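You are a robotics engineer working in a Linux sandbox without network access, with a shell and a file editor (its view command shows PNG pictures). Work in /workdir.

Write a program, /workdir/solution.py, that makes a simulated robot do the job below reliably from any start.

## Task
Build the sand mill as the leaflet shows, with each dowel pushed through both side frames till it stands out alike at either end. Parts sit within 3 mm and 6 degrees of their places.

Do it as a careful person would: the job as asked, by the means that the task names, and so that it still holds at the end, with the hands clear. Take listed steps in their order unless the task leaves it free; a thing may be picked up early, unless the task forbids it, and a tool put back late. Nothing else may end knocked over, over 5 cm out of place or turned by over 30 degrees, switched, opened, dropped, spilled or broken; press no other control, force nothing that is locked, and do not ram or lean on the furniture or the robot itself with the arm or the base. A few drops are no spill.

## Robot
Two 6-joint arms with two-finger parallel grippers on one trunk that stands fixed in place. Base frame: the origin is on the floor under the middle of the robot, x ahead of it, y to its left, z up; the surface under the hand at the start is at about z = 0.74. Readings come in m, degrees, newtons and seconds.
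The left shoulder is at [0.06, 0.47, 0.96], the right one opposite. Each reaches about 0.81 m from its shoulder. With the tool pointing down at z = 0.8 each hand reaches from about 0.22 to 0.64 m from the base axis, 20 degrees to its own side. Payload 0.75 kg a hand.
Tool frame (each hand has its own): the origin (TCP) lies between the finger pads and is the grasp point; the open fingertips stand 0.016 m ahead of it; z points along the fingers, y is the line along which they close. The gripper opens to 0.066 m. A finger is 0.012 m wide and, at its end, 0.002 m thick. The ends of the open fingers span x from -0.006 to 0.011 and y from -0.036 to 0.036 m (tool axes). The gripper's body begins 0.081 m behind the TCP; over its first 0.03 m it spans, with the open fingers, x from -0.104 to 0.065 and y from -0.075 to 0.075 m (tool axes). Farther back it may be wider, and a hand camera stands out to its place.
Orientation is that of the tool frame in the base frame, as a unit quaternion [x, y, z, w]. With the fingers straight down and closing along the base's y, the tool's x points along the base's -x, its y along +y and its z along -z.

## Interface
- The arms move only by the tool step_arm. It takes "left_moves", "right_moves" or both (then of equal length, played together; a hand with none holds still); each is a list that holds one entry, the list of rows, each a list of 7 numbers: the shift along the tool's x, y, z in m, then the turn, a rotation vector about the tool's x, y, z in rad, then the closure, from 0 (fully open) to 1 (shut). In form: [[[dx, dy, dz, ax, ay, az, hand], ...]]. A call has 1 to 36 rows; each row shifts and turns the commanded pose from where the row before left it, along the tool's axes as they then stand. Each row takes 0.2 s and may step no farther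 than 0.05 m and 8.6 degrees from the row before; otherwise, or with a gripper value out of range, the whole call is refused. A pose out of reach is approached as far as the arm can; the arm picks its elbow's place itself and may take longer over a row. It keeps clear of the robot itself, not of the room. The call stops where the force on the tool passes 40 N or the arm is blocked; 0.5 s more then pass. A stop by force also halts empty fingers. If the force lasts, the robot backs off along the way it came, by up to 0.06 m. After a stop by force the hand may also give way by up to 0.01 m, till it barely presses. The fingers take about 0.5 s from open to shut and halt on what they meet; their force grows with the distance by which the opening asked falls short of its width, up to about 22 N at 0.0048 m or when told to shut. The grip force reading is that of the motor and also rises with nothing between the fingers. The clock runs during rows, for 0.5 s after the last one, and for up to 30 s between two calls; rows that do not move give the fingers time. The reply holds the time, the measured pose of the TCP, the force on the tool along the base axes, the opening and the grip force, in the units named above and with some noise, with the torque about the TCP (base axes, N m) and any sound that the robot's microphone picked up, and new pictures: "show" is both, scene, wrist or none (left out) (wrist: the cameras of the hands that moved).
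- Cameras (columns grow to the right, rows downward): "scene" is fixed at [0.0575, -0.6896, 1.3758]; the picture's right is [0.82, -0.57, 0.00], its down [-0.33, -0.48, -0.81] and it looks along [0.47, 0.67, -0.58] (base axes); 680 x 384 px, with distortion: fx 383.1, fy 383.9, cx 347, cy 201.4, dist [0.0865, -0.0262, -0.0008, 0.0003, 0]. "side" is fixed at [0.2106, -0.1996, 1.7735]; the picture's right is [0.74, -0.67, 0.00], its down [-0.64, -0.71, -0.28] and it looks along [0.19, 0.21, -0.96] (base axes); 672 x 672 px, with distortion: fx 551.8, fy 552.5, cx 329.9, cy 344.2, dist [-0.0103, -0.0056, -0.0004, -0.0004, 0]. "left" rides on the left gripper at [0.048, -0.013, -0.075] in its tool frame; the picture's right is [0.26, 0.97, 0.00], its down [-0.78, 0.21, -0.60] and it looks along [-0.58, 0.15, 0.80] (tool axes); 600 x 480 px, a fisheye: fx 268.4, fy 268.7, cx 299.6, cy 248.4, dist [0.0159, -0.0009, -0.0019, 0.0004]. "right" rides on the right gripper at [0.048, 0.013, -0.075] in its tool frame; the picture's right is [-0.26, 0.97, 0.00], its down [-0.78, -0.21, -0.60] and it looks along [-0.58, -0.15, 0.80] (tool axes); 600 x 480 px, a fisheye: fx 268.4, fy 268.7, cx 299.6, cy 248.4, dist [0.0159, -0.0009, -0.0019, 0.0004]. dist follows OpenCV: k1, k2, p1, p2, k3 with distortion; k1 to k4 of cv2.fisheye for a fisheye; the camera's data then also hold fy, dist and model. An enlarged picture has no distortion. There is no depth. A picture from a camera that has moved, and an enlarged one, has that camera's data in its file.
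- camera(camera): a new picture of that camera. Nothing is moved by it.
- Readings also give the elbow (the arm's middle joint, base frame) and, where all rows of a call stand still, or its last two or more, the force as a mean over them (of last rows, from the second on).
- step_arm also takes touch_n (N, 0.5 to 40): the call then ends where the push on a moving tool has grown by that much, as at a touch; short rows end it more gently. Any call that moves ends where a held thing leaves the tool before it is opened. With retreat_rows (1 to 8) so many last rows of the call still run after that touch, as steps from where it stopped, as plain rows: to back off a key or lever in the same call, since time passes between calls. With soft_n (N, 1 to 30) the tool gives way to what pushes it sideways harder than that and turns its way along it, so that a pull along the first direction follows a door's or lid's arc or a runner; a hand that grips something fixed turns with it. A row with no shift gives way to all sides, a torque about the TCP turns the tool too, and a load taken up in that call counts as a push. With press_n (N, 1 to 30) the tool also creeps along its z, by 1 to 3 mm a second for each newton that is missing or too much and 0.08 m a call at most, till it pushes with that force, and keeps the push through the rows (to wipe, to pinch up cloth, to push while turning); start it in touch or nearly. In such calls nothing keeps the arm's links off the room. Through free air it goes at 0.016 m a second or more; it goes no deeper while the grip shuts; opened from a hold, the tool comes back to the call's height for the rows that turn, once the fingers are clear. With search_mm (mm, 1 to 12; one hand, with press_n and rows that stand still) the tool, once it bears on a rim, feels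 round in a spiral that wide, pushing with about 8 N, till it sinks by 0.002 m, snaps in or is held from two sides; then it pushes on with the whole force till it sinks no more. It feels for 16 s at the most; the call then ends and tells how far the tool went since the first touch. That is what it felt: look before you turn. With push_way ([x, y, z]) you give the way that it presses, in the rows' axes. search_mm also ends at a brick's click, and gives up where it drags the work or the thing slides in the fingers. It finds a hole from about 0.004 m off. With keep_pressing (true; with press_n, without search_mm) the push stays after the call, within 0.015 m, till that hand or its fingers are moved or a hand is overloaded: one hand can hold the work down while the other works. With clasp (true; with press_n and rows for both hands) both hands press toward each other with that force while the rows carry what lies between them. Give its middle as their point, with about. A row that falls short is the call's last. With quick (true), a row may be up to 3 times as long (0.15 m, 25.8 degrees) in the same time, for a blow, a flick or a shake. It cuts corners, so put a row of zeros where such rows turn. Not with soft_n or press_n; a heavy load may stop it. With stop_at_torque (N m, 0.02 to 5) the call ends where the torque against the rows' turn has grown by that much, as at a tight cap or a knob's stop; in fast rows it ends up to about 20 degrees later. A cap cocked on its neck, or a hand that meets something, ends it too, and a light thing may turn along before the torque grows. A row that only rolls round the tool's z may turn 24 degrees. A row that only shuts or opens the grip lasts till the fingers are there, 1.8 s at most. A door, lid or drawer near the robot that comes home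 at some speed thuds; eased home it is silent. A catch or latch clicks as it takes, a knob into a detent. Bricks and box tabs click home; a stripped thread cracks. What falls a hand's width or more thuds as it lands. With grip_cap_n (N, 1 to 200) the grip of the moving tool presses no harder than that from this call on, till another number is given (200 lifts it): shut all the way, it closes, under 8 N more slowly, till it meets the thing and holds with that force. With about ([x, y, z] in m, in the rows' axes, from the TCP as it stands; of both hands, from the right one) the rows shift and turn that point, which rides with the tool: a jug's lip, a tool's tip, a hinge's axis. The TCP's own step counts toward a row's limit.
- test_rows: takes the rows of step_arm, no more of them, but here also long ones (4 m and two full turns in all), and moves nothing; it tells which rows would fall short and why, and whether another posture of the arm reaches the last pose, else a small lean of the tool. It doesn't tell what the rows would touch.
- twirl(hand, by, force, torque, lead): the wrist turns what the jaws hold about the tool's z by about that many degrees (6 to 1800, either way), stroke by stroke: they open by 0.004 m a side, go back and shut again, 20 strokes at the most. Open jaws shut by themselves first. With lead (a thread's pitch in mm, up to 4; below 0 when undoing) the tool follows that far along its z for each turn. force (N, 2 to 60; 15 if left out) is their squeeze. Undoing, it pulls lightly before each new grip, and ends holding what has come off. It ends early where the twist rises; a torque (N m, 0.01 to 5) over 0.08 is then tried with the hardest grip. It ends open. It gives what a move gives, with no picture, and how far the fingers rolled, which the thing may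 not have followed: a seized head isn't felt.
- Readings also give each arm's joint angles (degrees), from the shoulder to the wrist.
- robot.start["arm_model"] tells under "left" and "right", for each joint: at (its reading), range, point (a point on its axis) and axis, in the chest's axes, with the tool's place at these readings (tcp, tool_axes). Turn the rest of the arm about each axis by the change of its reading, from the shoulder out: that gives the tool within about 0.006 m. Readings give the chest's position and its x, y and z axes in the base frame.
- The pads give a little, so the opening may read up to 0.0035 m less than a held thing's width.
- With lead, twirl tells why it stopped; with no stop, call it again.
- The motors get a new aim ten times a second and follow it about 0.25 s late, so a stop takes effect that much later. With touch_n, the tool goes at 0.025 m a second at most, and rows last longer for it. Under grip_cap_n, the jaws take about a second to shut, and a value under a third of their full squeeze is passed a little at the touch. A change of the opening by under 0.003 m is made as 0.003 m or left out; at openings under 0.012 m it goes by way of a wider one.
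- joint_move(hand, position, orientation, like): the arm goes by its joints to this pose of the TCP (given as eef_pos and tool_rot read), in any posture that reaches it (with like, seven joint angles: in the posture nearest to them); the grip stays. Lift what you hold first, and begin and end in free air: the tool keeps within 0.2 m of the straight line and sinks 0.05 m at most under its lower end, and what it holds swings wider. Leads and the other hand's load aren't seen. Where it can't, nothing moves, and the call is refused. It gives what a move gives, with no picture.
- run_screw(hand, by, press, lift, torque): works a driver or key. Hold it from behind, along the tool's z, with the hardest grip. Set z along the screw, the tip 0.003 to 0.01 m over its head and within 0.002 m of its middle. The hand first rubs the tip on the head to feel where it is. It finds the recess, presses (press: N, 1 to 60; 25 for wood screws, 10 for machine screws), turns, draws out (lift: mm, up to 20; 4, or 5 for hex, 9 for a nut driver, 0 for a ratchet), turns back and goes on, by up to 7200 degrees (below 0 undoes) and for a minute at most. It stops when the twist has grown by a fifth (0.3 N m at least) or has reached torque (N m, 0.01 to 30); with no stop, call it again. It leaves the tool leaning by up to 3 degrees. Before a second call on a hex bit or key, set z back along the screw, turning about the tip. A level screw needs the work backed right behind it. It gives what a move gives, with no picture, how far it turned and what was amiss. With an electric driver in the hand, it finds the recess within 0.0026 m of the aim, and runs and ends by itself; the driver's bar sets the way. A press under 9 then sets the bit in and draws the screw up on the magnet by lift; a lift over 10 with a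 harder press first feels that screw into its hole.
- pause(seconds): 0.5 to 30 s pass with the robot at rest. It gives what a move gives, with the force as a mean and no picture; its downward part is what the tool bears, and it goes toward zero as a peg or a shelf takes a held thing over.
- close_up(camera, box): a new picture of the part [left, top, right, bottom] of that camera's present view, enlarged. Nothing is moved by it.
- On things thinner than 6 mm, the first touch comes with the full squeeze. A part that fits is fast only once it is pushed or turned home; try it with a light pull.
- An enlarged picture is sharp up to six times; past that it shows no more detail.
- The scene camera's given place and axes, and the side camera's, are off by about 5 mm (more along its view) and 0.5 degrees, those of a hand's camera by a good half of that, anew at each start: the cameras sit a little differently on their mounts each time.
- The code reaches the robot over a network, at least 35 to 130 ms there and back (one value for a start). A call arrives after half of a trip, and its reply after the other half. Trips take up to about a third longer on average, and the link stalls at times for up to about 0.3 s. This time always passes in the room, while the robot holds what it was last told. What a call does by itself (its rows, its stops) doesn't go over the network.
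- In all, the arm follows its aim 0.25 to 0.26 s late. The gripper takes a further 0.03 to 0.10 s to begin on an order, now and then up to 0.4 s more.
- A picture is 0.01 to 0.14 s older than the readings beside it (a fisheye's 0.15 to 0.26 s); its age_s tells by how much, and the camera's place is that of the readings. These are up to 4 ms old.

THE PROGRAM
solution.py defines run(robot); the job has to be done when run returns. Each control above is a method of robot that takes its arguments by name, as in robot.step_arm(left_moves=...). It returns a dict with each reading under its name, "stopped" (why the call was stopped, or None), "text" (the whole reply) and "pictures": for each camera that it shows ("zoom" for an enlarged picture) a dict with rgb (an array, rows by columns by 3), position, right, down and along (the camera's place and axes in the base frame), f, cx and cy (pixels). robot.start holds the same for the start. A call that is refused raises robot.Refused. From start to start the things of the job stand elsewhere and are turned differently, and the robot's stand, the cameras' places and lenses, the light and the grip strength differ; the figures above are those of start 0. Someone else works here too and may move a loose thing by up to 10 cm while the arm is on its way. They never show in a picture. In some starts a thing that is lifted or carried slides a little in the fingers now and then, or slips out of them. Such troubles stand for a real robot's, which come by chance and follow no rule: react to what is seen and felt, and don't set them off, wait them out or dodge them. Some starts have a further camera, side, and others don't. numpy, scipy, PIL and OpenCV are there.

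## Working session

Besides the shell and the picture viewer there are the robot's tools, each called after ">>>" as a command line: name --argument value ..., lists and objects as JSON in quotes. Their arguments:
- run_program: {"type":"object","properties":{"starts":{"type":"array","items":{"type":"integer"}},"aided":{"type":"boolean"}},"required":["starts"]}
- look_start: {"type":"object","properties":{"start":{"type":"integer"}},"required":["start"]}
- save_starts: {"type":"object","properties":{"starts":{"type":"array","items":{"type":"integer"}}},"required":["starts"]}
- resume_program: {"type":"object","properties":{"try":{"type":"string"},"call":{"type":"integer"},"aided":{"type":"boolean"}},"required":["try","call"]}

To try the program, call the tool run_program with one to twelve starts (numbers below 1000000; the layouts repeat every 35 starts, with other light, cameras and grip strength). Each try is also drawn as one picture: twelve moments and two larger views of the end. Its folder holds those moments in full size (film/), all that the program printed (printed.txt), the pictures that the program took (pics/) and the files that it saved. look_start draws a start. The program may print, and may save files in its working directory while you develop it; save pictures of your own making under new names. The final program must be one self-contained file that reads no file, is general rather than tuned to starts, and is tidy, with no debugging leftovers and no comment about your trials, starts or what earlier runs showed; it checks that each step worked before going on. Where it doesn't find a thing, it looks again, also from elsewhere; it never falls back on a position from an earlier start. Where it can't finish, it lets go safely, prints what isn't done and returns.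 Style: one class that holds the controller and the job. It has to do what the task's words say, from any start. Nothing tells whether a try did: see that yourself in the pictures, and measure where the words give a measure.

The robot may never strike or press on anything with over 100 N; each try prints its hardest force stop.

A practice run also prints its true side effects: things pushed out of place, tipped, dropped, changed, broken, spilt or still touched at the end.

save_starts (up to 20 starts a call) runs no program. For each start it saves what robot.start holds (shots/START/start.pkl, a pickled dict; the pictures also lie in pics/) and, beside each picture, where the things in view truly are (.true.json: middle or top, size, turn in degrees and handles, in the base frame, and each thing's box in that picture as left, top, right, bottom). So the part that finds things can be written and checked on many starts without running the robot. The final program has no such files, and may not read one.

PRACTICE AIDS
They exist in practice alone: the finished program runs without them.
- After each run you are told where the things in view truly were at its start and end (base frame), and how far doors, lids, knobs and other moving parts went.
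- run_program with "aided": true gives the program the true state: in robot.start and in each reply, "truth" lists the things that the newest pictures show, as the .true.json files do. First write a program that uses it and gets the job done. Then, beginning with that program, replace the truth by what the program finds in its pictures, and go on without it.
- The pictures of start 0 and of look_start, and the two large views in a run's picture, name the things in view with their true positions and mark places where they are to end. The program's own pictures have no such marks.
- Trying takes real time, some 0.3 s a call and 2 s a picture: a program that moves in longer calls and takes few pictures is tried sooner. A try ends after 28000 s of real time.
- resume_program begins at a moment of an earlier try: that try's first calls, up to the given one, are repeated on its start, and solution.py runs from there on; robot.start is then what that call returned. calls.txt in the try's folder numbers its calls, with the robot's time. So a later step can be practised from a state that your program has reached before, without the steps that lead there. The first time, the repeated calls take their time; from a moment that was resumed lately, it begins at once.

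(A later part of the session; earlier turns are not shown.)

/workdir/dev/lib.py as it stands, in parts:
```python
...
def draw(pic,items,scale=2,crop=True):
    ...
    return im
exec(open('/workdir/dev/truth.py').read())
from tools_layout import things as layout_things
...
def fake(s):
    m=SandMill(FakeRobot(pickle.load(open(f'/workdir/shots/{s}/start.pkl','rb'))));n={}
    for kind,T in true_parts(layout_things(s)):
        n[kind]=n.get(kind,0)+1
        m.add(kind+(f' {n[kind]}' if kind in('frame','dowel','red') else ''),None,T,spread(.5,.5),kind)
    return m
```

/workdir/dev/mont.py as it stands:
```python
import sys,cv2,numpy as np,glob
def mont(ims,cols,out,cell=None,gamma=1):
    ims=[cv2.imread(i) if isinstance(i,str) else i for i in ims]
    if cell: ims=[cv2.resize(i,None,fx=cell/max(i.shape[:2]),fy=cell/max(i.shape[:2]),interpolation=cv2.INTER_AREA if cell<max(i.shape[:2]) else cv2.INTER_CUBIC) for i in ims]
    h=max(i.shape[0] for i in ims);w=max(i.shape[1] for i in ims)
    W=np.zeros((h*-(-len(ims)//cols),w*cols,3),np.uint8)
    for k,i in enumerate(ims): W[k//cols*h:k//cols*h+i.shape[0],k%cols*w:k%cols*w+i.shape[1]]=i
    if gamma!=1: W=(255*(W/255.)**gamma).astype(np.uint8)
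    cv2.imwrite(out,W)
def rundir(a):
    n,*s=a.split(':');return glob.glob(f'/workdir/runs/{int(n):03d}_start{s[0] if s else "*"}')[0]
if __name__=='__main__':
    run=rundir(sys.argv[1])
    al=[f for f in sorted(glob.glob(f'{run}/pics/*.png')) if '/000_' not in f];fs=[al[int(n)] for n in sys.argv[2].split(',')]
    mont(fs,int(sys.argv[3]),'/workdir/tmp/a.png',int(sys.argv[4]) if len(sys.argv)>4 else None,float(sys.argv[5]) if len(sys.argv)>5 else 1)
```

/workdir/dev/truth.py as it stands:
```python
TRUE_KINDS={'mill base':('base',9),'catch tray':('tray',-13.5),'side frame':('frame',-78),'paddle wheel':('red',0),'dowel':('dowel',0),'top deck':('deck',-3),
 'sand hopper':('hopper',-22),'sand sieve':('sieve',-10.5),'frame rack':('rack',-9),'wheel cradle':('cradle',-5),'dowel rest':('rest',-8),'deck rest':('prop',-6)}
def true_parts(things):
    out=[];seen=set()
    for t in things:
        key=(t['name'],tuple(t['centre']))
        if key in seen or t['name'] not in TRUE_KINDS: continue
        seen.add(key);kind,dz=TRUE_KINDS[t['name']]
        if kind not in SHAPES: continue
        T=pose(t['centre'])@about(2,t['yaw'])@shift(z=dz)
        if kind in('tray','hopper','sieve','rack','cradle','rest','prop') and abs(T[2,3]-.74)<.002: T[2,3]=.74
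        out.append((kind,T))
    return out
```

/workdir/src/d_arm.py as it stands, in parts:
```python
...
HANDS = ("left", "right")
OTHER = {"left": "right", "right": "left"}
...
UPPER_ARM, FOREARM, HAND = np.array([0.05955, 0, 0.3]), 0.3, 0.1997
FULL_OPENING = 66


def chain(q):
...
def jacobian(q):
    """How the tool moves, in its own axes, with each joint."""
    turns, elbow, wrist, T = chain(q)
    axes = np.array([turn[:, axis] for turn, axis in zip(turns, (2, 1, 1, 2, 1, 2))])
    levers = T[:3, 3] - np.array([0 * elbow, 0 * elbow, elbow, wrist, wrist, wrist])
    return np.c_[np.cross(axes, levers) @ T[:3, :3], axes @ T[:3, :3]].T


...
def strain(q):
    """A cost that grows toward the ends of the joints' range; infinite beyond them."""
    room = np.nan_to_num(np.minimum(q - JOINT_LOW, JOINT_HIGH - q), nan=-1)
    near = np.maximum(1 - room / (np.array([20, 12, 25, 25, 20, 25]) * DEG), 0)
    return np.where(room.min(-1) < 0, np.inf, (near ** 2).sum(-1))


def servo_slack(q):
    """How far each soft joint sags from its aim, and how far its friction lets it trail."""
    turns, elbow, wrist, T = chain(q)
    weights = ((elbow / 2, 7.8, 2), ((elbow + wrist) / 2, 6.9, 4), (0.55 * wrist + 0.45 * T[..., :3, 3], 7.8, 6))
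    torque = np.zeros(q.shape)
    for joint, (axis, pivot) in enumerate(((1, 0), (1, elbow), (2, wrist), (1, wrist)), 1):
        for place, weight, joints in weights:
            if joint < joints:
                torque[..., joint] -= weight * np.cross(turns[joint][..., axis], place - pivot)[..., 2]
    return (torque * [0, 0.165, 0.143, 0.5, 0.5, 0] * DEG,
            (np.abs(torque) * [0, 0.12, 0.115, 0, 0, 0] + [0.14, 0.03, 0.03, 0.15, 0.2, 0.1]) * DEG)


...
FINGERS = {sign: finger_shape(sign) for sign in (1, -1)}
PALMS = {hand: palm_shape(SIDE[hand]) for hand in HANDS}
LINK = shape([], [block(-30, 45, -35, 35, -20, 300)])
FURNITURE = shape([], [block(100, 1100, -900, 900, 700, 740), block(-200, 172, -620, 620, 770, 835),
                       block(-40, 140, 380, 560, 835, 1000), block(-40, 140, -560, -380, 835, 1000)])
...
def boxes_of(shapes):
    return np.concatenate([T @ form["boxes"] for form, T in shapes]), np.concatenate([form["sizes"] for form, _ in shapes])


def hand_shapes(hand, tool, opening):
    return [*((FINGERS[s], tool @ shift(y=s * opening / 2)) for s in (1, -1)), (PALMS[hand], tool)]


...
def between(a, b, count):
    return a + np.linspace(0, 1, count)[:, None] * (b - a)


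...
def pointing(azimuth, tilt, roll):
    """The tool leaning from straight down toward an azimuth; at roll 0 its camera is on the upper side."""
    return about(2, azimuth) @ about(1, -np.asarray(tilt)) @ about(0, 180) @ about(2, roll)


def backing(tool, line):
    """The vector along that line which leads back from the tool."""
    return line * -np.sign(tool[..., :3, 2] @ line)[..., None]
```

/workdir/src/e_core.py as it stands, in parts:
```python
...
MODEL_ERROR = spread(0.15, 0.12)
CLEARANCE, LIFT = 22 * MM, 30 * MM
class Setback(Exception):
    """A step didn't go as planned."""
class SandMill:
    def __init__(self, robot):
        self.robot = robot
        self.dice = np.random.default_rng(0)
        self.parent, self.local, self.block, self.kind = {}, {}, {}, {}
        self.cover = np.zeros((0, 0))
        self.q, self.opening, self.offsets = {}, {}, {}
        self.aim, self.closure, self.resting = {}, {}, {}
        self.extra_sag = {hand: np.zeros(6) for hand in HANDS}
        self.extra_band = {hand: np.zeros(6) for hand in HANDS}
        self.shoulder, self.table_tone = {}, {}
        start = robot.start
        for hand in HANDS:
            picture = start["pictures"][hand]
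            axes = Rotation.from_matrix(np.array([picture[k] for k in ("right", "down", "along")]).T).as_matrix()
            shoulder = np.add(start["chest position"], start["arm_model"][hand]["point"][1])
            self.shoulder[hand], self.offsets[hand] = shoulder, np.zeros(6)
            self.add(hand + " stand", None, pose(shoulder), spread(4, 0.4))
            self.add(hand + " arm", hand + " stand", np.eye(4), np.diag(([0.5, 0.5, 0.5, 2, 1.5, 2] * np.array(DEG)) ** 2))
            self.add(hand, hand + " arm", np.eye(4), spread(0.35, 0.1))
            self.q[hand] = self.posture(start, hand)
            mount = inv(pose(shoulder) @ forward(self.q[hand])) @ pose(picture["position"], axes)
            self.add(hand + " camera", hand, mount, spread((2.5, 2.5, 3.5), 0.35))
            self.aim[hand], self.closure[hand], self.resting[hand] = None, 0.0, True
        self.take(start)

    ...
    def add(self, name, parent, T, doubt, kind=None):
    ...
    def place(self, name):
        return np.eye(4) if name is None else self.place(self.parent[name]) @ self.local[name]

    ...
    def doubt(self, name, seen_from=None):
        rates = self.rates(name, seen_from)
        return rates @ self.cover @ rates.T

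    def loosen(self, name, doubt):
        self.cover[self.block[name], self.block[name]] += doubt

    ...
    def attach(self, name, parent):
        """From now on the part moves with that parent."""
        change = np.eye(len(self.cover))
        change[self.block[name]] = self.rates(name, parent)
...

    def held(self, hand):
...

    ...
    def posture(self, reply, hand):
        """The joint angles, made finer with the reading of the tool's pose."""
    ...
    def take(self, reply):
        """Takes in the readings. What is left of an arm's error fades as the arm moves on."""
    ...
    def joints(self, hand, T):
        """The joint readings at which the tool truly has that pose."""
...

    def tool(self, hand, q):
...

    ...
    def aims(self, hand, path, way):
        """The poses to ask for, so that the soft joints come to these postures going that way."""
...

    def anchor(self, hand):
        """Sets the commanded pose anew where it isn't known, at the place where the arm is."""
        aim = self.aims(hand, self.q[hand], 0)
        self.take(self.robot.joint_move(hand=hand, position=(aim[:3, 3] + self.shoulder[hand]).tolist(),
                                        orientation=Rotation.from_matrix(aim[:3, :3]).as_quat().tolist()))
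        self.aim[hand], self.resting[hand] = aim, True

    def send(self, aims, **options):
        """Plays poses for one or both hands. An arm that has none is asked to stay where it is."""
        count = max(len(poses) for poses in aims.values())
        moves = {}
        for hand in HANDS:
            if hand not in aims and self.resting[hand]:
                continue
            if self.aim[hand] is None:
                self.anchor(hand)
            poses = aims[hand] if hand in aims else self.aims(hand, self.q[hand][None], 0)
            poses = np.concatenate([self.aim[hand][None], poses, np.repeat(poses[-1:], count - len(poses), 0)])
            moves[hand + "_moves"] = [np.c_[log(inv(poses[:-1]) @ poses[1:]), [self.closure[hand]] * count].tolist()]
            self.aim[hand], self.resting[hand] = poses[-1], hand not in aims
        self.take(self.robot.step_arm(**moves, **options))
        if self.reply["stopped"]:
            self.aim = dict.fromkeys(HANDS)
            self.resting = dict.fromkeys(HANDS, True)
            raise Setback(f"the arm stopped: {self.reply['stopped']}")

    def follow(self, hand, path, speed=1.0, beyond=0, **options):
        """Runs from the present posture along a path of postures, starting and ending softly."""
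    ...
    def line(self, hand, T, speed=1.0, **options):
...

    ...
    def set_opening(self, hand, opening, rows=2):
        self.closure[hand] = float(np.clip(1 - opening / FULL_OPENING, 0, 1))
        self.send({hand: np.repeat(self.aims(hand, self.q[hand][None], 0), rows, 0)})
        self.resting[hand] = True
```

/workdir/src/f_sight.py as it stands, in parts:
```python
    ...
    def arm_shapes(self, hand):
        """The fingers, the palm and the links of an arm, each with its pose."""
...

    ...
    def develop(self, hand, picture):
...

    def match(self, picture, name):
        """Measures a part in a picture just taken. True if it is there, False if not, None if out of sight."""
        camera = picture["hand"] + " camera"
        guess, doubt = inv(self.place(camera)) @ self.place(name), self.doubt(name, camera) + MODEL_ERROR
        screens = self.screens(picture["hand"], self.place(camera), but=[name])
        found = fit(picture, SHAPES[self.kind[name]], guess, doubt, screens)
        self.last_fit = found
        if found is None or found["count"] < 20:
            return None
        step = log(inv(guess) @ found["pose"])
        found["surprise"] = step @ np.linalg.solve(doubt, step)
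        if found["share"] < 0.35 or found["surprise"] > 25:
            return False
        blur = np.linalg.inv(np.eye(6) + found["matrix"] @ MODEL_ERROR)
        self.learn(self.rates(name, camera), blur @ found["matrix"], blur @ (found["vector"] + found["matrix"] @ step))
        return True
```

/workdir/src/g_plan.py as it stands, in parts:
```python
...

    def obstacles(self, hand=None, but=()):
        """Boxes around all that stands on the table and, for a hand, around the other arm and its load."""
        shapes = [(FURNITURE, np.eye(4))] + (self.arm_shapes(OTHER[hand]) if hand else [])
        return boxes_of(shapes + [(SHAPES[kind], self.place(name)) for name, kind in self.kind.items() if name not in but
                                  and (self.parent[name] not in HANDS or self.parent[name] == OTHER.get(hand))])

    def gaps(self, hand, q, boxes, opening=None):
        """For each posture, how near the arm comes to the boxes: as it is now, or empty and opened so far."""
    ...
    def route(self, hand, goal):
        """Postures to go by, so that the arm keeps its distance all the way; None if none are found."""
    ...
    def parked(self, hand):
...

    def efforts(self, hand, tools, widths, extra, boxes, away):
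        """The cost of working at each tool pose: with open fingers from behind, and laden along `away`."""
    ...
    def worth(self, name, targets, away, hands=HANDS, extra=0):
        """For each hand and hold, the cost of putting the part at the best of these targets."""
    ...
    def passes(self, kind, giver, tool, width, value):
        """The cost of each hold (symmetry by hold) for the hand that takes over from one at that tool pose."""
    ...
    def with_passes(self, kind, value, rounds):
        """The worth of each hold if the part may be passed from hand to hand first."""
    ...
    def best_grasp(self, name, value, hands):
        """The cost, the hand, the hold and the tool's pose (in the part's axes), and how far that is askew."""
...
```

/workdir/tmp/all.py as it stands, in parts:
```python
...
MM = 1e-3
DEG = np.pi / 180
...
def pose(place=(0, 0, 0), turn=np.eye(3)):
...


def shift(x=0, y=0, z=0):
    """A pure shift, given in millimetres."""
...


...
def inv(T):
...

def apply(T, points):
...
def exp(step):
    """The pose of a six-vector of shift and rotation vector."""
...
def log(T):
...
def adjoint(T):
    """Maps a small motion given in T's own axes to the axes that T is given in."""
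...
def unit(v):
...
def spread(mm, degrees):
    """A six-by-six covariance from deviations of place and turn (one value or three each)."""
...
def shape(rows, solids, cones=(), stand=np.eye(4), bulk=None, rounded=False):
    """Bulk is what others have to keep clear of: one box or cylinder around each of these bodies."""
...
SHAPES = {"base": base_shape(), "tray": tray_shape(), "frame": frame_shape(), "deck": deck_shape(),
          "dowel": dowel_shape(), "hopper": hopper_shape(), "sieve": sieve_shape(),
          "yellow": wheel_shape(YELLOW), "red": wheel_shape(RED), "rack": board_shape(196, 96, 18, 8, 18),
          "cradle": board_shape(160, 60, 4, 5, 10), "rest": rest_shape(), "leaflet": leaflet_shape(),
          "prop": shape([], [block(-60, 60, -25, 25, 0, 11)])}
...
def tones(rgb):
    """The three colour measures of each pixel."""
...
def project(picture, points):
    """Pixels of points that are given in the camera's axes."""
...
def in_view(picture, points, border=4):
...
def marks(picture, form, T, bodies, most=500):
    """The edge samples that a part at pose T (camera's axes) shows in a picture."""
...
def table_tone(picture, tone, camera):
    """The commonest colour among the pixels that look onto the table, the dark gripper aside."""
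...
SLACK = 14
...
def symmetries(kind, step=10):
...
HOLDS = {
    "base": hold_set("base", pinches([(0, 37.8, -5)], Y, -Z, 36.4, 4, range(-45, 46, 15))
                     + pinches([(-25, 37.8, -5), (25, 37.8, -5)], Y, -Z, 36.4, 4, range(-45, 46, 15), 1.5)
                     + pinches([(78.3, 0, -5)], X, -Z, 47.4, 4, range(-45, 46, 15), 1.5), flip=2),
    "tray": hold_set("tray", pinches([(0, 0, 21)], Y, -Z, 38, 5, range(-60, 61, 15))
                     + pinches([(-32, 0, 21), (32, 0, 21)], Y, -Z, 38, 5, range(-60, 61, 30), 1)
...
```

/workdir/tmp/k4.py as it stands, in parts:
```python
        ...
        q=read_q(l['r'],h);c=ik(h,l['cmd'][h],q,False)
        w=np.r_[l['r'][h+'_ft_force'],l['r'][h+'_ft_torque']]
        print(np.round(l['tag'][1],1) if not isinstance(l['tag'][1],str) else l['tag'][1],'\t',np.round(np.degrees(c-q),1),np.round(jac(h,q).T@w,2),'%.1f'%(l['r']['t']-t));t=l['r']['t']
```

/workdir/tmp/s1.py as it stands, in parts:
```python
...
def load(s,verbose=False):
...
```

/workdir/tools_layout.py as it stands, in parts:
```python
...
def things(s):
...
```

```bash
cd /workdir; df -h . | tail -1; python3 -c "
import pickle,numpy as np
R=pickle.load(open('tmp/map.pkl','rb'))
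for yaw in(-60,-30,0,30,60,90,120,150,180,210):
    print('yaw',yaw)
    for x in(.28,.34,.40,.46,.52):
        print(x,*[f'{sum(c):6.1f}' if np.isfinite(sum(c)) else ''.join('fydrDppHS'[i] for i in np.flatnonzero(np.isinf(c)))[:6].rjust(6) for c in [R[x,y,yaw] for y in(.25,.18,.11,.04,-.03,-.1,-.17)]])
"; python3 -c "
exec(open('/workdir/dev/lib.py').read())
for s in range(35):
    P=true_parts(layout_things(s))
    f=lambda k:[f'({T[0,3]:.2f},{T[1,3]:.2f},{np.degrees(np.arctan2(T[1,0],T[0,0])):.0f})' for kk,T in P if kk==k]
    print(s,'base',*f('base'),'rest',*f('rest'),'cradle',*f('cradle'),'frame',*f('frame')[:1])
"
```

```text
/dev/vda        252G  2.3G   79G   3% /
yaw -60
0.28    yrD     yr     yr      p      p     dp    dpp
0.34    yrD    yrD     yr     dp     dp    dpp    dpp
0.4    yrD    yrD    yrD   ydrp    dpp    dpp    dpp
0.46    yrD    yrD   yrDp   yrDp  ydrpp    dpp    dpp
0.52    yrD    yrD   yrDp   yrDp ydrDpp  ydrpp    dpp
yaw -30
0.28    yrD    yrD    yrD    3.0    2.9    3.1      p
0.34    yrD    yrD    yrD      r    2.9      p      p
0.4    yrD    yrD    yrD    yrD      p      p     dp
0.46   yrDp   yrDp   yrDp   yrDp    yrp     dp    dpp
0.52   yrDp  ydrDp  ydrDp  ydrDp  ydrDp   ydpp    dpp
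yaw 0
0.28   yrDp   yrDp     yr    3.0    3.1    5.8    6.4
0.34    yrD    yrD    yrD    4.3    3.0    5.6      f
0.4    yrD    yrD    yrD      y    4.5    5.8      f
0.46    yrD    yrD    yrD     yr      y      f     fp
0.52    yrD    yrD    yrD     yr     yp     fp    fdp
yaw 30
0.28   yrDp    yrp      y    4.4      p     fp      p
0.34   yrDp    yrp     yp      p     pp    fpp    fpp
0.4    yrD    yrD    yrp     yp      p     pp    fpp
0.46    yrD    yrD     yr     yp      p     pp    fpp
0.52    yrD    yrD     yr    yrp     yp     pp   fdpp
yaw 60
0.28   ydrp   ydrp     yd      d      d      d      d
0.34  ydrDp   ydrp     yd      d      d      d      d
0.4   yrDp    yrp      y      y    6.3    5.7      p
0.46    yrD   yrDp    yrp      y    7.6    6.0      p
0.52   yrDp   yrDp   fyrp    yrp     yp    8.3   fdpH
yaw 90
0.28    yrp    ydr     yd      d      d     dp     dp
0.34  ydrDp    ydr     yd      d      d     dp     dp
0.4   ydrD    ydr    ydr     yd      d     dp     dp
0.46    yrD    yrD     yr      y     yp      p      p
0.52    yrD    yrD    yrD     yr     yp      p fdppHS
yaw 120
0.28    yrD     yr      y      p      p      p    dpp
0.34    yrD    yrD     yr      p     dp    dpp    dpp
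0.4   ydrD   ydrD   ydrD    ydp    dpp   fdpp    dpp
0.46    yrD    yrD   yrDp   yrDp   ydpp    dpp    dpp
0.52    yrD    yrD   yrDp   yrDp ydrDpp  ydrpp  dppHS
yaw 150
0.28    yrD    yrD    yrD    2.9    2.9    3.0      p
0.34    yrD    yrD    yrD      r    2.9      p      p
0.4    yrD    yrD    yrD    yrD      p      p      p
0.46   yrDp   yrDp   yrDp   yrDp    yrp      p    dpp
0.52   yrDp   yrDp   yrDp   yrDp   yrDp    dpp  dppHS
yaw 180
0.28   yrDp   yrDp     yr    3.1    3.1    3.5    6.4
0.34    yrD    yrD    yrD    4.0    2.9    5.3    6.0
0.4    yrD    yrD    yrD     yr    3.4    5.4    6.2
0.46    yrD    yrD    yrD     yr    6.4    5.7      p
0.52    yrD    yrD    yrD     yr    yrp      p    pHS
yaw 210
0.28  ydrDp   ydrp    ydr      d     dp     dp    fdp
0.34   yrDp    yrp    yrp      p     pp    fpp    fpp
0.4    yrD    yrD    yrp     yp      p     pp     pp
0.46    yrD    yrD     yr    yrp     fp    fpp   fypp
0.52    yrD    yrD     yr    yrp    yrp   fypp fydppH
0 base (0.39,0.03,15) rest (0.34,-0.21,-88) cradle (0.46,-0.22,-90) frame (0.59,0.32,-87)
1 base (0.55,0.06,22) rest (0.33,-0.19,-95) cradle (0.46,-0.27,-90) frame (0.58,0.27,-95)
2 base (0.37,0.10,-92) rest (0.24,-0.06,-93) cradle (0.34,-0.12,-95) frame (0.46,0.49,-60)
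3 base (0.36,-0.07,-1) rest (0.29,-0.28,-75) cradle (0.41,-0.27,-90) frame (0.62,0.26,-89)
4 base (0.62,-0.09,55) rest (0.36,-0.34,-91) cradle (0.46,-0.32,-90) frame (0.50,0.29,-69)
5 base (0.59,0.12,4) rest (0.37,-0.07,-91) cradle (0.51,-0.11,-88) frame (0.66,0.42,-68)
6 base (0.50,0.09,107) rest (0.34,-0.21,-76) cradle (0.46,-0.22,-90) frame (0.61,0.37,-78)
7 base (0.39,0.02,-89) rest (0.27,-0.19,-89) cradle (0.40,-0.21,-83) frame (0.50,0.34,-84)
8 base (0.42,0.06,137) rest (0.35,-0.29,-82) cradle (0.46,-0.27,-90) frame (0.57,0.28,-90)
9 base (0.59,-0.03,-18) rest (0.33,-0.27,-93) cradle (0.46,-0.32,-90) frame (0.46,0.19,-91)
10 base (0.55,-0.17,169) rest (0.28,-0.41,-90) cradle (0.41,-0.37,-90) frame (0.53,0.06,-91)
11 base (0.46,0.20,-162) rest (0.28,-0.18,-84) cradle (0.41,-0.17,-90) frame (0.48,0.40,-88)
12 base (0.54,0.18,157) rest (0.29,-0.13,-79) cradle (0.41,-0.17,-90) frame (0.56,0.39,-104)
13 base (0.55,0.10,-64) rest (0.36,-0.11,-87) cradle (0.48,-0.17,-90) frame (0.54,0.40,-90)
14 base (0.51,0.10,-119) rest (0.32,-0.23,-92) cradle (0.46,-0.22,-90) frame (0.63,0.34,-104)
15 base (0.31,0.10,101) rest (0.27,-0.23,-88) cradle (0.41,-0.22,-90) frame (0.55,0.34,-65)
16 base (0.55,0.03,125) rest (0.28,-0.26,-81) cradle (0.41,-0.27,-90) frame (0.48,0.30,-71)
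17 base (0.46,0.02,84) rest (0.37,-0.21,-93) cradle (0.51,-0.22,-90) frame (0.63,0.36,-88)
18 base (0.55,-0.01,-84) rest (0.32,-0.17,-85) cradle (0.46,-0.27,-90) frame (0.52,0.32,-88)
19 base (0.38,-0.04,-129) rest (0.29,-0.30,-89) cradle (0.41,-0.27,-90) frame (0.53,0.29,-95)
20 base (0.48,-0.08,-12) rest (0.27,-0.35,-86) cradle (0.41,-0.32,-90) frame (0.52,0.23,-90)
21 base (0.40,0.15,84) rest (0.34,-0.27,-77) cradle (0.46,-0.32,-90) frame (0.59,0.25,-85)
22 base (0.51,-0.01,-157) rest (0.27,-0.30,-92) cradle (0.40,-0.24,-82) frame (0.56,0.29,-117)
23 base (0.47,-0.04,-96) rest (0.34,-0.28,-104) cradle (0.46,-0.32,-90) frame (0.49,0.24,-86)
24 base (0.42,0.12,80) rest (0.34,-0.20,-86) cradle (0.46,-0.17,-90) frame (0.66,0.35,-80)
25 base (0.38,0.07,-91) rest (0.30,-0.21,-90) cradle (0.41,-0.22,-90) frame (0.55,0.35,-114)
26 base (0.46,0.05,99) rest (0.24,-0.25,-81) cradle (0.35,-0.27,-90) frame (0.43,0.34,-85)
27 base (0.39,0.04,-34) rest (0.29,-0.25,-83) cradle (0.41,-0.22,-90) frame (0.43,0.38,-91)
28 base (0.49,0.05,-83) rest (0.28,-0.26,-89) cradle (0.41,-0.27,-90) frame (0.55,0.28,-121)
29 base (0.55,0.15,42) rest (0.34,-0.10,-94) cradle (0.45,-0.11,-92) frame (0.62,0.39,-112)
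30 base (0.48,0.10,87) rest (0.34,-0.22,-97) cradle (0.46,-0.17,-90) frame (0.62,0.38,-106)
31 base (0.49,0.16,-143) rest (0.31,-0.18,-89) cradle (0.41,-0.12,-90) frame (0.59,0.43,-105)
32 base (0.41,-0.06,-18) rest (0.28,-0.29,-87) cradle (0.41,-0.27,-90) frame (0.51,0.25,-95)
33 base (0.54,0.11,3) rest (0.33,-0.21,-82) cradle (0.46,-0.26,-97) frame (0.62,0.32,-89)
34 base (0.42,0.14,-85) rest (0.30,-0.08,-94) cradle (0.41,-0.17,-90) frame (0.57,0.39,-104)
```

```bash
cd /workdir
cat >> src/f_sight.py <<'EOF'

    def look(self, hand, *names, close=False):
        """Measures parts with a hand's camera, and tells for each what match does."""
        whole = self.develop(hand, self.robot.camera(camera=hand)["pictures"][hand])
        seen = [self.match(whole, name) for name in names]
        for name, there in zip(names, seen):
            box = self.frame_around(whole, name) if close and there else None
            if box:
                self.match(self.develop(hand, self.robot.close_up(camera=hand, box=box)["pictures"]["zoom"]), name)
        return seen

    def frame_around(self, picture, name):
        """The box to enlarge for a part; None if it is large enough as it is."""
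        points = apply(inv(self.place(picture["hand"] + " camera")) @ self.place(name), SHAPES[self.kind[name]]["points"])
        pixels = project(picture, points[in_view(picture, points)])
        if len(pixels) < 4 or np.ptp(pixels, axis=0).max() > 260:
            return None
        half = max(np.ptp(pixels, axis=0).max() / 2 + 12, 60)
        middle = np.clip((pixels.min(0) + pixels.max(0)) / 2, half, np.array(picture["rgb"].shape[1::-1]) - half - 1)
        return [int(v) for v in (*(middle - half), *(middle + half))]

    def insight(self, hand, tool, name):
        """How much a picture from that pose of the tool would tell about a part."""
        camera = tool @ self.local[hand + " camera"]
        seen = marks(self.lens[hand], SHAPES[self.kind[name]], inv(camera) @ self.place(name),
                     self.screens(hand, camera, but=[name]), 200)
        if seen is None:
            return 0.0
        matrix = seen["rate"].T @ seen["rate"] / max(1, len(seen["rate"]) / 40)
        return 0.5 * np.linalg.slogdet(np.eye(6) + spread(1, 1) @ np.linalg.solve(np.eye(6) + matrix @ MODEL_ERROR, matrix))[1]

    def viewpoints(self, hand, focus, names, keep_clear=()):
        """Postures from which a hand's camera shows these parts well, the best first."""
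        count = 1500
        azimuth, tilt, roll, distance = self.dice.uniform((-180, 10, -180, 150), (180, 85, 180, 260), (count, 4)).T
        eye = self.local[hand + " camera"][:3, 3] / MM
        tools = pose(focus) @ pointing(azimuth, tilt, roll) @ shift(0.15 * distance - eye[0], -eye[1], -distance - eye[2])
        q = self.joints(hand, tools)
        cost = strain(q) + 0.3 * np.abs(q - self.q[hand]).max(1)
        some = np.argsort(cost)[:min(300, np.isfinite(cost).sum())]
        some = some[self.gaps(hand, q[some], self.obstacles(hand, more=keep_clear)) > CLEARANCE][:40]
        gain = [sum(self.insight(hand, tools[k], name) for name in names) for k in some]
        return q[some[np.argsort(cost[some] - gain)]]
EOF
python3 - <<'EOF'
import re
s=open('src/e_core.py').read()
s=s.replace('self.shoulder, self.table_tone = {}, {}','self.shoulder, self.table_tone, self.lens = {}, {}, {}')
s=s.replace('''            self.shoulder[hand], self.offsets[hand] = shoulder, np.zeros(6)
''','''            self.shoulder[hand], self.offsets[hand], self.lens[hand] = shoulder, np.zeros(6), picture
''')
s+='''
    def press(self, hand, force):
        """Leans on what the tool touches with that force (base axes), and eases off again."""
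        q = self.q[hand]
        lean = COMPLIANCE * (jacobian(q)[:3].T @ (force @ self.place(hand)[:3, :3]))
        share = np.array([0.2, 0.4, 0.6, 0.8, 1, 1, 1])[:, None]
        self.send({hand: self.aims(hand, q + share * lean, np.clip(lean / (0.3 * DEG), -1, 1))})
        self.set_opening(hand, None)
'''
s=s.replace('''        self.closure[hand] = float(np.clip(1 - opening / FULL_OPENING, 0, 1))
''','''        """Stands still with the fingers that many millimetres apart (None: as they are)."""
        if opening is not None:
            self.closure[hand] = float(np.clip(1 - opening / FULL_OPENING, 0, 1))
''')
open('src/e_core.py','w').write(s)
s=open('src/d_arm.py').read()
s=s.replace('FULL_OPENING = 66\n','FULL_OPENING = 66\nCOMPLIANCE = np.array([0.2, 0.165, 0.143, 0.5, 0.5, 0.5]) * DEG\n')
s=s.replace('(torque * [0, 0.165, 0.143, 0.5, 0.5, 0] * DEG,','(torque * COMPLIANCE,')
open('src/d_arm.py','w').write(s)
s=open('src/g_plan.py').read()
s=s.replace('def obstacles(self, hand=None, but=()):','def obstacles(self, hand=None, but=(), more=()):')
s=s.replace('shapes = [(FURNITURE, np.eye(4))] + (','shapes = [(FURNITURE, np.eye(4)), *more] + (')
open('src/g_plan.py','w').write(s)
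EOF
cat > src/h_handle.py <<'EOF'

    # ------------------------------------------------------------ handling parts

    def go(self, hand, goal, make_way=True):
        """Moves an arm through free air to a posture. The other arm steps aside if it has to."""
        stops = self.route(hand, goal)
        if stops is None and make_way:
            self.go(OTHER[hand], self.parked(OTHER[hand]), False)
            stops = self.route(hand, goal)
        if stops is None:
            raise Setback(f"the {hand} arm finds no way")
        for stop in stops:
            self.follow(hand, between(self.q[hand], stop, 16)[1:])

    def clear_for(self, hand, tools, opening):
        """Parks the other arm if it is near these poses of the tool."""
        other = OTHER[hand]
        if self.gaps(hand, self.joints(hand, tools), boxes_of(self.arm_shapes(other)), opening).min() < 2 * CLEARANCE:
            self.go(other, self.parked(other))

    def watch(self, hand, focus, names, keep_clear=()):
        """Brings an empty hand to where it sees these parts well."""
        if self.closure[hand]:
            self.set_opening(hand, FULL_OPENING)
        for q in self.viewpoints(hand, focus, names, keep_clear)[:4]:
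            if self.route(hand, q) is not None:
                return self.go(hand, q)
        raise Setback(f"the {hand} hand finds no view of the {names[0]}")

    def grip(self, hand, name, hold, grasp, askew=np.eye(4)):
        """Goes to a part, looking at it on the way in, and shuts the fingers on it."""
        width = HOLDS[self.kind[name]]["width"][hold]
        opening = min(width + SLACK, FULL_OPENING)
        back = self.joints(hand, self.place(name) @ grasp @ shift(z=-60))
        wide = self.gaps(hand, back, self.obstacles(hand), FULL_OPENING) > 8 * MM
        self.set_opening(hand, FULL_OPENING if wide else opening)
        self.go(hand, back)
        if not self.look(hand, name, close=True)[0]:
            raise Setback(f"the {name} isn't where it was")
        self.set_opening(hand, opening)
        self.line(hand, self.place(name) @ grasp @ shift(z=-20), 0.5)
        if self.look(hand, name)[0] is False:
            raise Setback(f"the {name} isn't where it was")
        self.trim(hand, self.place(name) @ grasp)
        self.set_opening(hand, 0, 4)
        if not width - 5 < self.opening[hand] < width + 3:
            raise Setback(f"the fingers missed the {name}")
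        self.attach(name, hand)
        square = grasp @ inv(askew)
        self.local[name] = exp(log(self.local[name] @ square) * [1, 0, 1, 0, 1, 0]) @ inv(square)
        self.loosen(name, spread(1, 1.5))

    def check_hold(self, hand, mm=1.0, degrees=1.5):
        """Measures anew how the part lies in the fingers."""
        name = self.held(hand)
        self.loosen(name, self.slip(name, mm, degrees))
        if self.look(hand, name)[0] is False:
            raise Setback(f"the {name} has slipped")

    def slip(self, name, mm, degrees):
        """The spread of a held part's motion between the pads, in its own axes."""
        change = adjoint(inv(self.local[name]) @ shift(3.5, 0, 11))
        return change @ spread(mm * np.array([1, 0.2, 1]), degrees * np.array([0.3, 1, 0.3])) @ change.T

    def pick(self, hand, name, hold, grasp, askew):
        self.clear_for(hand, self.place(name) @ grasp @ shift(z=[0, -60]), FULL_OPENING)
        self.grip(hand, name, hold, grasp, askew)
        self.line(hand, pose(LIFT * Z) @ self.place(hand), 0.3)
        self.check_hold(hand, 2, 4)

    def let_go(self, hand, parent, back=50):
        """Opens the fingers and draws them back."""
        name = self.held(hand)
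        self.attach(name, parent)
        self.set_opening(hand, self.opening[hand] + SLACK + 1, 3)
        self.line(hand, self.place(hand) @ shift(z=-back), 0.4)
        self.loosen(name, spread(0.7, 1))

    def hand_over(self, giver, hold, value):
        """Passes a part to the other hand, in the air before the robot. Gives that hand's hold."""
        name, taker = self.held(giver), OTHER[giver]
        holds = HOLDS[self.kind[name]]
        cost = self.passes(self.kind[name], giver, inv(self.local[name]), holds["width"][hold], value[taker])
        best = np.argsort(cost, None)[:min(24, np.isfinite(cost).sum())]
        turns, takes = np.unravel_index(best, cost.shape)
        grasps = symmetries(self.kind[name], 15)[turns] @ holds["tool"][takes]
        places = pose(self.dice.uniform((0.3, -0.08, 0.98), (0.45, 0.08, 1.1), (1500, 3)),
                      Rotation.random(1500, self.dice).as_matrix())
        giving = self.joints(giver, places @ inv(self.local[name]) @ shift(z=[[0], [-50]]))
        places, giving = (v[..., np.isfinite(strain(giving)).all(0), :, :] for v in (places, giving[..., None]))
        giving = giving[..., 0]
        taking = self.joints(taker, places[:, None] @ grasps @ shift(z=[[[0]], [[-60]]]))
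        total = (strain(giving).mean(0) + 0.3 * np.abs(giving[0] - self.q[giver]).max(1))[:, None] + strain(taking).mean(0)
        total += cost.ravel()[best] + 0.2 * np.nan_to_num(np.abs(taking[0] - self.parked(taker)).max(-1))
        total += np.where(np.abs(taking[0] - taking[1]).max(-1) < 30 * DEG, 0, np.inf)
        for k, g in zip(*np.unravel_index(np.argsort(total, None)[:min(40, np.isfinite(total).sum())], total.shape)):
            if (self.gaps(giver, giving[:, k], self.obstacles(but=[name])).min() > CLEARANCE
                    and self.gaps(taker, taking[:, k, g], self.obstacles(but=[name]), FULL_OPENING).min() > CLEARANCE):
                break
        else:
            raise Setback(f"the {name} can't be passed on")
        self.go(giver, giving[0, k])
        self.check_hold(giver)
        self.grip(taker, name, takes[g], grasps[g])
        self.set_opening(giver, self.opening[giver] + SLACK + 1, 3)
        self.line(giver, self.place(giver) @ shift(z=-50), 0.4)
        self.check_hold(taker, 2, 4)
        return takes[g]

    def fetch(self, name, value):
        """Gets a part into a hand in one of the holds that are worth most. Gives the hand."""
        kind = self.kind[name]
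        ahead = self.with_passes(kind, value, 2)
        cost, hand, hold, grasp, askew = self.best_grasp(name, ahead, HANDS)
        if np.isinf(cost):
            raise Setback(f"the {name} is out of reach")
        self.pick(hand, name, hold, grasp, askew)
        for rounds in (1, 0):
            if value[hand][hold] > ahead[hand][hold]:
                ahead = self.with_passes(kind, value, rounds)
                hand, hold = OTHER[hand], self.hand_over(hand, hold, ahead)
        return hand
EOF
cat > src/i_job.py <<'EOF'

    # ------------------------------------------------------------ the job

    def across_frames(self, x, z):
        """The pose midway between the frames at a place of their outline, its y leading through both."""
        a, b = (apply(self.place(name), np.array([x, 0, z]) * MM) for name in self.frames)
        base = self.place("base")[:3, :3]
        y = backing(pose(turn=-base[:, [2, 0, 1]]), unit(a - b))
        ahead = unit(np.cross(y, base[:, 2]))
        return pose((a + b) / 2, np.column_stack([ahead, y, np.cross(ahead, y)]))

    def best_turn(self, hand, goal, away, more=()):
        """Of the turns that leave the held part as it is, the one that lets the arm set it most easily."""
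        name = self.held(hand)
        turns = symmetries(self.kind[name], 5)
        cost = self.efforts(hand, goal @ turns @ inv(self.local[name]), self.opening[hand] + 1, 0,
                            self.obstacles(but=[name], more=more), away)
        if np.isinf(cost.min()):
            raise Setback(f"the {name} lies badly in the fingers")
        return turns[cost.argmin()]

    def offset(self, name, goal):
        """How far the part's farthest point is from where it would be at the goal, along each axis."""
        points = SHAPES[self.kind[name]]["points"]
        return np.abs(apply(self.place(name), points) - apply(goal, points)).max(0)

    def line_up(self, hand, goal, mates, tolerance=0.6 * MM):
        """Trims the held part's pose till both cameras find it at the goal, which rests on its mates."""
        name = self.held(hand)
        for _ in range(4):
            self.loosen(name, self.slip(name, 0.5, 0.5))
            seen = [self.look(eye, *mates, name, close=eye != hand)[-1] for eye in (OTHER[hand], hand)]
            if not any(seen):
                raise Setback(f"the {name} has slipped")
            for attempt in range(4):
                if self.offset(name, goal())[:2].max() < tolerance:
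                    if attempt == 0 or _ > 0:
                        return
                    break
                self.trim(hand, goal() @ inv(self.local[name]))

    def seat(self, name, target, depth, mates, parent, force=6):
        """Sets a part straight down into its place, which it enters by that many millimetres."""
        away = (depth + 20) * MM * Z
        hand = self.fetch(name, self.worth(name, target()[None], away))
        turn = self.best_turn(hand, target(), away)
        tools = shift(z=[0, depth + 20]) @ target() @ turn @ inv(self.local[name])
        self.clear_for(hand, tools, None)
        self.go(hand, self.joints(hand, tools[1]))
        self.check_hold(hand)
        self.watch(OTHER[hand], target()[:3, 3] + depth * MM * Z, [name, *mates],
                   hand_shapes(hand, tools[0], self.opening[hand] + SLACK))
        self.look(OTHER[hand], *mates, name)
        self.line(hand, shift(z=depth + 4) @ target() @ turn @ inv(self.local[name]), 0.3)
        self.line_up(hand, lambda: shift(z=depth + 4) @ target() @ turn, mates)
        self.line(hand, target() @ turn @ inv(self.local[name]), 0.1)
        self.press(hand, -force * Z)
        self.loosen(name, self.slip(name, 2, 1.5))
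        self.look(OTHER[hand], *mates, name)
        if self.offset(name, target() @ turn).max() > 2.5 * MM:
            raise Setback(f"the {name} didn't go in")
        self.let_go(hand, parent)
        self.look(OTHER[hand], *mates, name, close=True)
        return hand
EOF
cat > dev/harness.py <<'EOF'
import pickle, os, sys, time, json, traceback
sys.path[:0]=['/workdir','/workdir/dev']
exec(open('/workdir/dev/truth.py').read())
np.set_printoptions(precision=2,suppress=True,linewidth=200)
def mmdeg(T): return np.round(log(T)/np.r_[[MM]*3,[DEG]*3],1)
class Spy:
    def __init__(s,r): s.r=r;s.start=r.start;s.Refused=r.Refused;s.n=0;s.pic=0;s.t=0;s.truth=[]
    def __getattr__(s,k):
        f=getattr(s.r,k)
        def g(**a):
            s.n+=1;out=f(**a);s.t=out.get('t',s.t)
            if out.get('pictures'): s.pic+=1;s.truth=out.get('truth',[])
            if k in('step_arm','joint_move'):
                extra=[l for l in out['text'].split('\n') if not l.startswith(('t:','left_','right_','chest','truth')) and l.strip()]
                if extra or out['stopped']: say('  TEXT',out['stopped'],' | '.join(extra)[:300])
            return out
        return g
LOG=open('log.txt','w');SPY=None;MATCHES=[]
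def say(*a):
    print(f'[{SPY.n} {SPY.t:.0f}s]',*a,file=LOG,flush=True)
def wrap(name,after=None):
    f=getattr(SandMill,name)
    def g(self,*a,**k):
        say(name,*[x for x in a if isinstance(x,(str,int,np.integer,list))and len(str(x))<60]);t=time.process_time()
        out=f(self,*a,**k)
        if after: after(self,out,*a,**k)
        return out
    setattr(SandMill,name,g)
def state(self,out,hand,*a,**k):
    say('   ->',hand,'tcp',self.place(hand)[:3,3]/MM,'open %.1f'%self.opening[hand],'F',self.reply[hand+'_ft_force'],'grip',self.reply[hand+'_finger_force'])
for _n in('go','watch','pick','check_hold','let_go','hand_over','fetch','line_up','seat'): wrap(_n)
for _n in('grip','press'): wrap(_n,state)
_trim=SandMill.trim
def trim(self,hand,T,*a,**k):
    d=mmdeg(inv(T)@self.place(hand));_trim(self,hand,T,*a,**k);say('  trim',hand,d,'->',mmdeg(inv(T)@self.place(hand)))
SandMill.trim=trim
_match=SandMill.match
def match(self,picture,name):
    cam=picture['hand']+' camera';guess=inv(self.place(cam))@self.place(name);doubt=self.doubt(name,cam)+MODEL_ERROR
    screens=self.screens(picture['hand'],self.place(cam),but=[name])
    out=_match(self,picture,name);f=self.last_fit
    key=(SPY.pic,)
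    if not os.path.exists(f'p{SPY.pic}.pkl'): pickle.dump({k:v for k,v in picture.items() if k!='tone'}|{'table':self.table_tone[picture['hand']]},open(f'p{SPY.pic}.pkl','wb'))
    MATCHES.append(dict(pic=SPY.pic,name=name,kind=self.kind[name],guess=guess,doubt=doubt,out=out,pose=f and f['pose'],
        screens=[(next(k for k,v in FORMS.items() if v['solids'] is s),T,m) for s,T,m in screens]))
    say(f"  m{len(MATCHES)-1} p{SPY.pic} {picture['hand'][0]}{'' if picture.get('model')=='fisheye' else 'z'} {name}: {out}",*([f"sh {f['share']:.2f} n {f['count']} sur {f.get('surprise',0):.0f}",mmdeg(inv(guess)@f['pose'])] if f else []))
    return out
SandMill.match=match
FORMS=dict(SHAPES,f1=FINGERS[1],f2=FINGERS[-1],pl=PALMS['left'],pr=PALMS['right'],link=LINK)
def save(m,tag):
    pickle.dump(({k:v for k,v in m.__dict__.items() if k not in('robot','last_fit')},SPY.n,tag),open(f'state_{tag}.pkl','wb'));print('saved',tag,'call',SPY.n,'t',SPY.t);say('SAVED',tag)
def start_number(): return int(os.getcwd().split('start')[-1].split('_')[0])
def begin(robot):
    global SPY
    SPY=Spy(robot)
    if robot.start['t']>0:
        d,SPY.n,tag=pickle.load(open(open('/workdir/tmp/resume.txt').read().strip(),'rb'))
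        m=SandMill.__new__(SandMill);m.__dict__.update(d);m.robot=SPY;m.take(robot.start)
        return m,tag
    return SandMill(SPY),None
def steps(m,tag,todo):
    names=[n for n,_ in todo]
    try:
        for n,f in todo[names.index(tag)+1 if tag else 0:]:
            f();save(m,n)
    except Exception as e:
        print('FAILED',repr(e));say(traceback.format_exc())
    pickle.dump(MATCHES,open('matches.pkl','wb'))
def truth_init(m):
    import tools_layout
    d=os.getcwd();os.chdir('/workdir');P=true_parts(tools_layout.things(int(d.split('start')[-1].split('_')[0])%35));os.chdir(d);n={}
    for kind,T in P:
        n[kind]=n.get(kind,0)+1
        m.add(kind+(f' {n[kind]}' if kind in('frame','dowel','red') else ''),None,T,spread((1,1,.3),(.3,.3,1)),kind)
EOF
cat > dev/show.py <<'EOF'
"""show.py RUN[:START] m1,m2,.. cols [cell]: overlays of logged matches (guess yellow, fit magenta) -> tmp/a.png"""
import sys
exec(open('/workdir/dev/lib.py').read())
from mont import rundir
FORMS=dict(SHAPES,f1=FINGERS[1],f2=FINGERS[-1],pl=PALMS['left'],pr=PALMS['right'],link=LINK)
def load(run,k):
    M=pickle.load(open(run+'/matches.pkl','rb'))[k];p=pickle.load(open(f"{run}/p{M['pic']}.pkl",'rb'))
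    p['tone']=tones(p['rgb'])-p['table']+np.float32([0,0,0 if p.get('model')=='fisheye' else .2])
    return M,p,[(FORMS[n]['solids'],T,m) for n,T,m in M['screens']]
if __name__=='__main__':
    run=rundir(sys.argv[1]);ims=[]
    for k in sys.argv[2].split(','):
        M,p,scr=load(run,int(k.strip('gwr')));T=M['guess'] if 'g' in k or M['pose'] is None else M['pose']
        im=draw(p,[] if 'r' in k else [(SHAPES[M['kind']],T,scr)],2,'w' not in k).copy();cv2.putText(im,k,(5,25),0,.9,(0,255,0),2);ims.append(im)
    mont(ims,int(sys.argv[3]),'/workdir/tmp/a.png',int(sys.argv[4]) if len(sys.argv)>4 else 600,.8)
EOF
cat > dev/x_job.py <<'EOF'
exec(open('/workdir/dev/harness.py').read())
def run(robot):
    m,tag=begin(robot)
    def init():
        truth_init(m)
        for h in HANDS: m.go(h,m.parked(h))
        for h in HANDS:
            m.watch(h,m.place('base')[:3,3],['base']);m.look(h,'base',close=True);m.go(h,m.parked(h))
        m.frames=['frame 1','frame 2']
    B=lambda T:(lambda:m.place('base')@T)
    steps(m,tag,[('init',init),
      ('tray',lambda:m.seat('tray',B(shift(z=-12)),12,['base'],'base')),
      ('f1',lambda:m.seat('frame 1',B(shift(y=-25)),11,['base'],'base')),
      ('f2',lambda:m.seat('frame 2',B(shift(y=25)),11,['base'],'base')),
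      ])
EOF
python3 dev/build.py dev/x_job.py; cat runs/015_start0/calls.txt | head -5; ls runs/015_start0
```

```text
1399 lines
1 0.8 s joint_move
2 2.5 s step_arm
3 3.3 s joint_move
4 4.5 s step_arm
5 8.6 s step_arm
calls.txt
film
film.png
log.pkl
pics
printed.txt
solution.py
```

>>> run_program --starts '[3]' --aided true

```text
start 3: the program ran to its end; ended at 210 s after 131 calls; force stops 0; side effects: sand mill frame is still touched; picture: runs/016_start3/film.png
truly, at the start (base frame, m): mill base middle [0.363, -0.075, 0.749], turned -1.0 degrees; catch tray middle [0.322, 0.147, 0.753], turned 10.0 degrees; side frame middle [0.616, 0.26, 0.836], turned -89.0 degrees; side frame middle [0.562, 0.259, 0.836], turned -89.0 degrees; paddle wheel middle [0.442, 0.037, 0.768], turned -67.0 degrees; paddle wheel middle [0.568, -0.096, 0.768], turned 69.0 degrees; dowel middle [0.269, -0.219, 0.755], turned -75.0 degrees; dowel middle [0.28, -0.261, 0.755], turned -75.0 degrees; dowel middle [0.292, -0.304, 0.755], turned -75.0 degrees; dowel middle [0.303, -0.346, 0.755], turned -75.0 degrees; top deck middle [0.524, -0.309, 0.755], turned -69.0 degrees; sand hopper middle [0.364, 0.425, 0.762], turned -180.0 degrees; sand sieve middle [0.441, 0.375, 0.75], turned -111.0 degrees; dowel rest middle [0.286, -0.282, 0.748], turned -75.0 degrees; wheel cradle middle [0.405, -0.27, 0.745], turned -90.0 degrees; frame rack middle [0.589, 0.26, 0.749], turned -89.0 degrees
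truly, at the end (base frame, m): mill base middle [0.363, -0.076, 0.749], turned -1.0 degrees; catch tray middle [0.363, -0.076, 0.759], turned -1.0 degrees; side frame middle [0.363, -0.101, 0.836], turned -1.0 degrees; side frame middle [0.364, -0.052, 0.836], turned -1.0 degrees; paddle wheel middle [0.442, 0.037, 0.768], turned -67.0 degrees; paddle wheel middle [0.568, -0.096, 0.768], turned 69.0 degrees; dowel middle [0.269, -0.219, 0.755], turned -75.0 degrees; dowel middle [0.28, -0.261, 0.755], turned -75.0 degrees; dowel middle [0.292, -0.304, 0.755], turned -75.0 degrees; dowel middle [0.303, -0.346, 0.755], turned -75.0 degrees; top deck middle [0.524, -0.309, 0.755], turned -69.0 degrees; sand hopper middle [0.364, 0.425, 0.762], turned -180.0 degrees; sand sieve middle [0.441, 0.375, 0.75], turned -111.0 degrees; wheel cradle middle [0.405, -0.27, 0.745], turned -90.0 degrees; dowel rest middle [0.286, -0.282, 0.748], turned -75.0 degrees; deck rest middle [0.524, -0.309, 0.746], turned -69.0 degrees
saved init call 11 t 32.2
saved tray call 49 t 80.2
saved f1 call 95 t 148.3
FAILED Setback("the frame 2 didn't go in")
```

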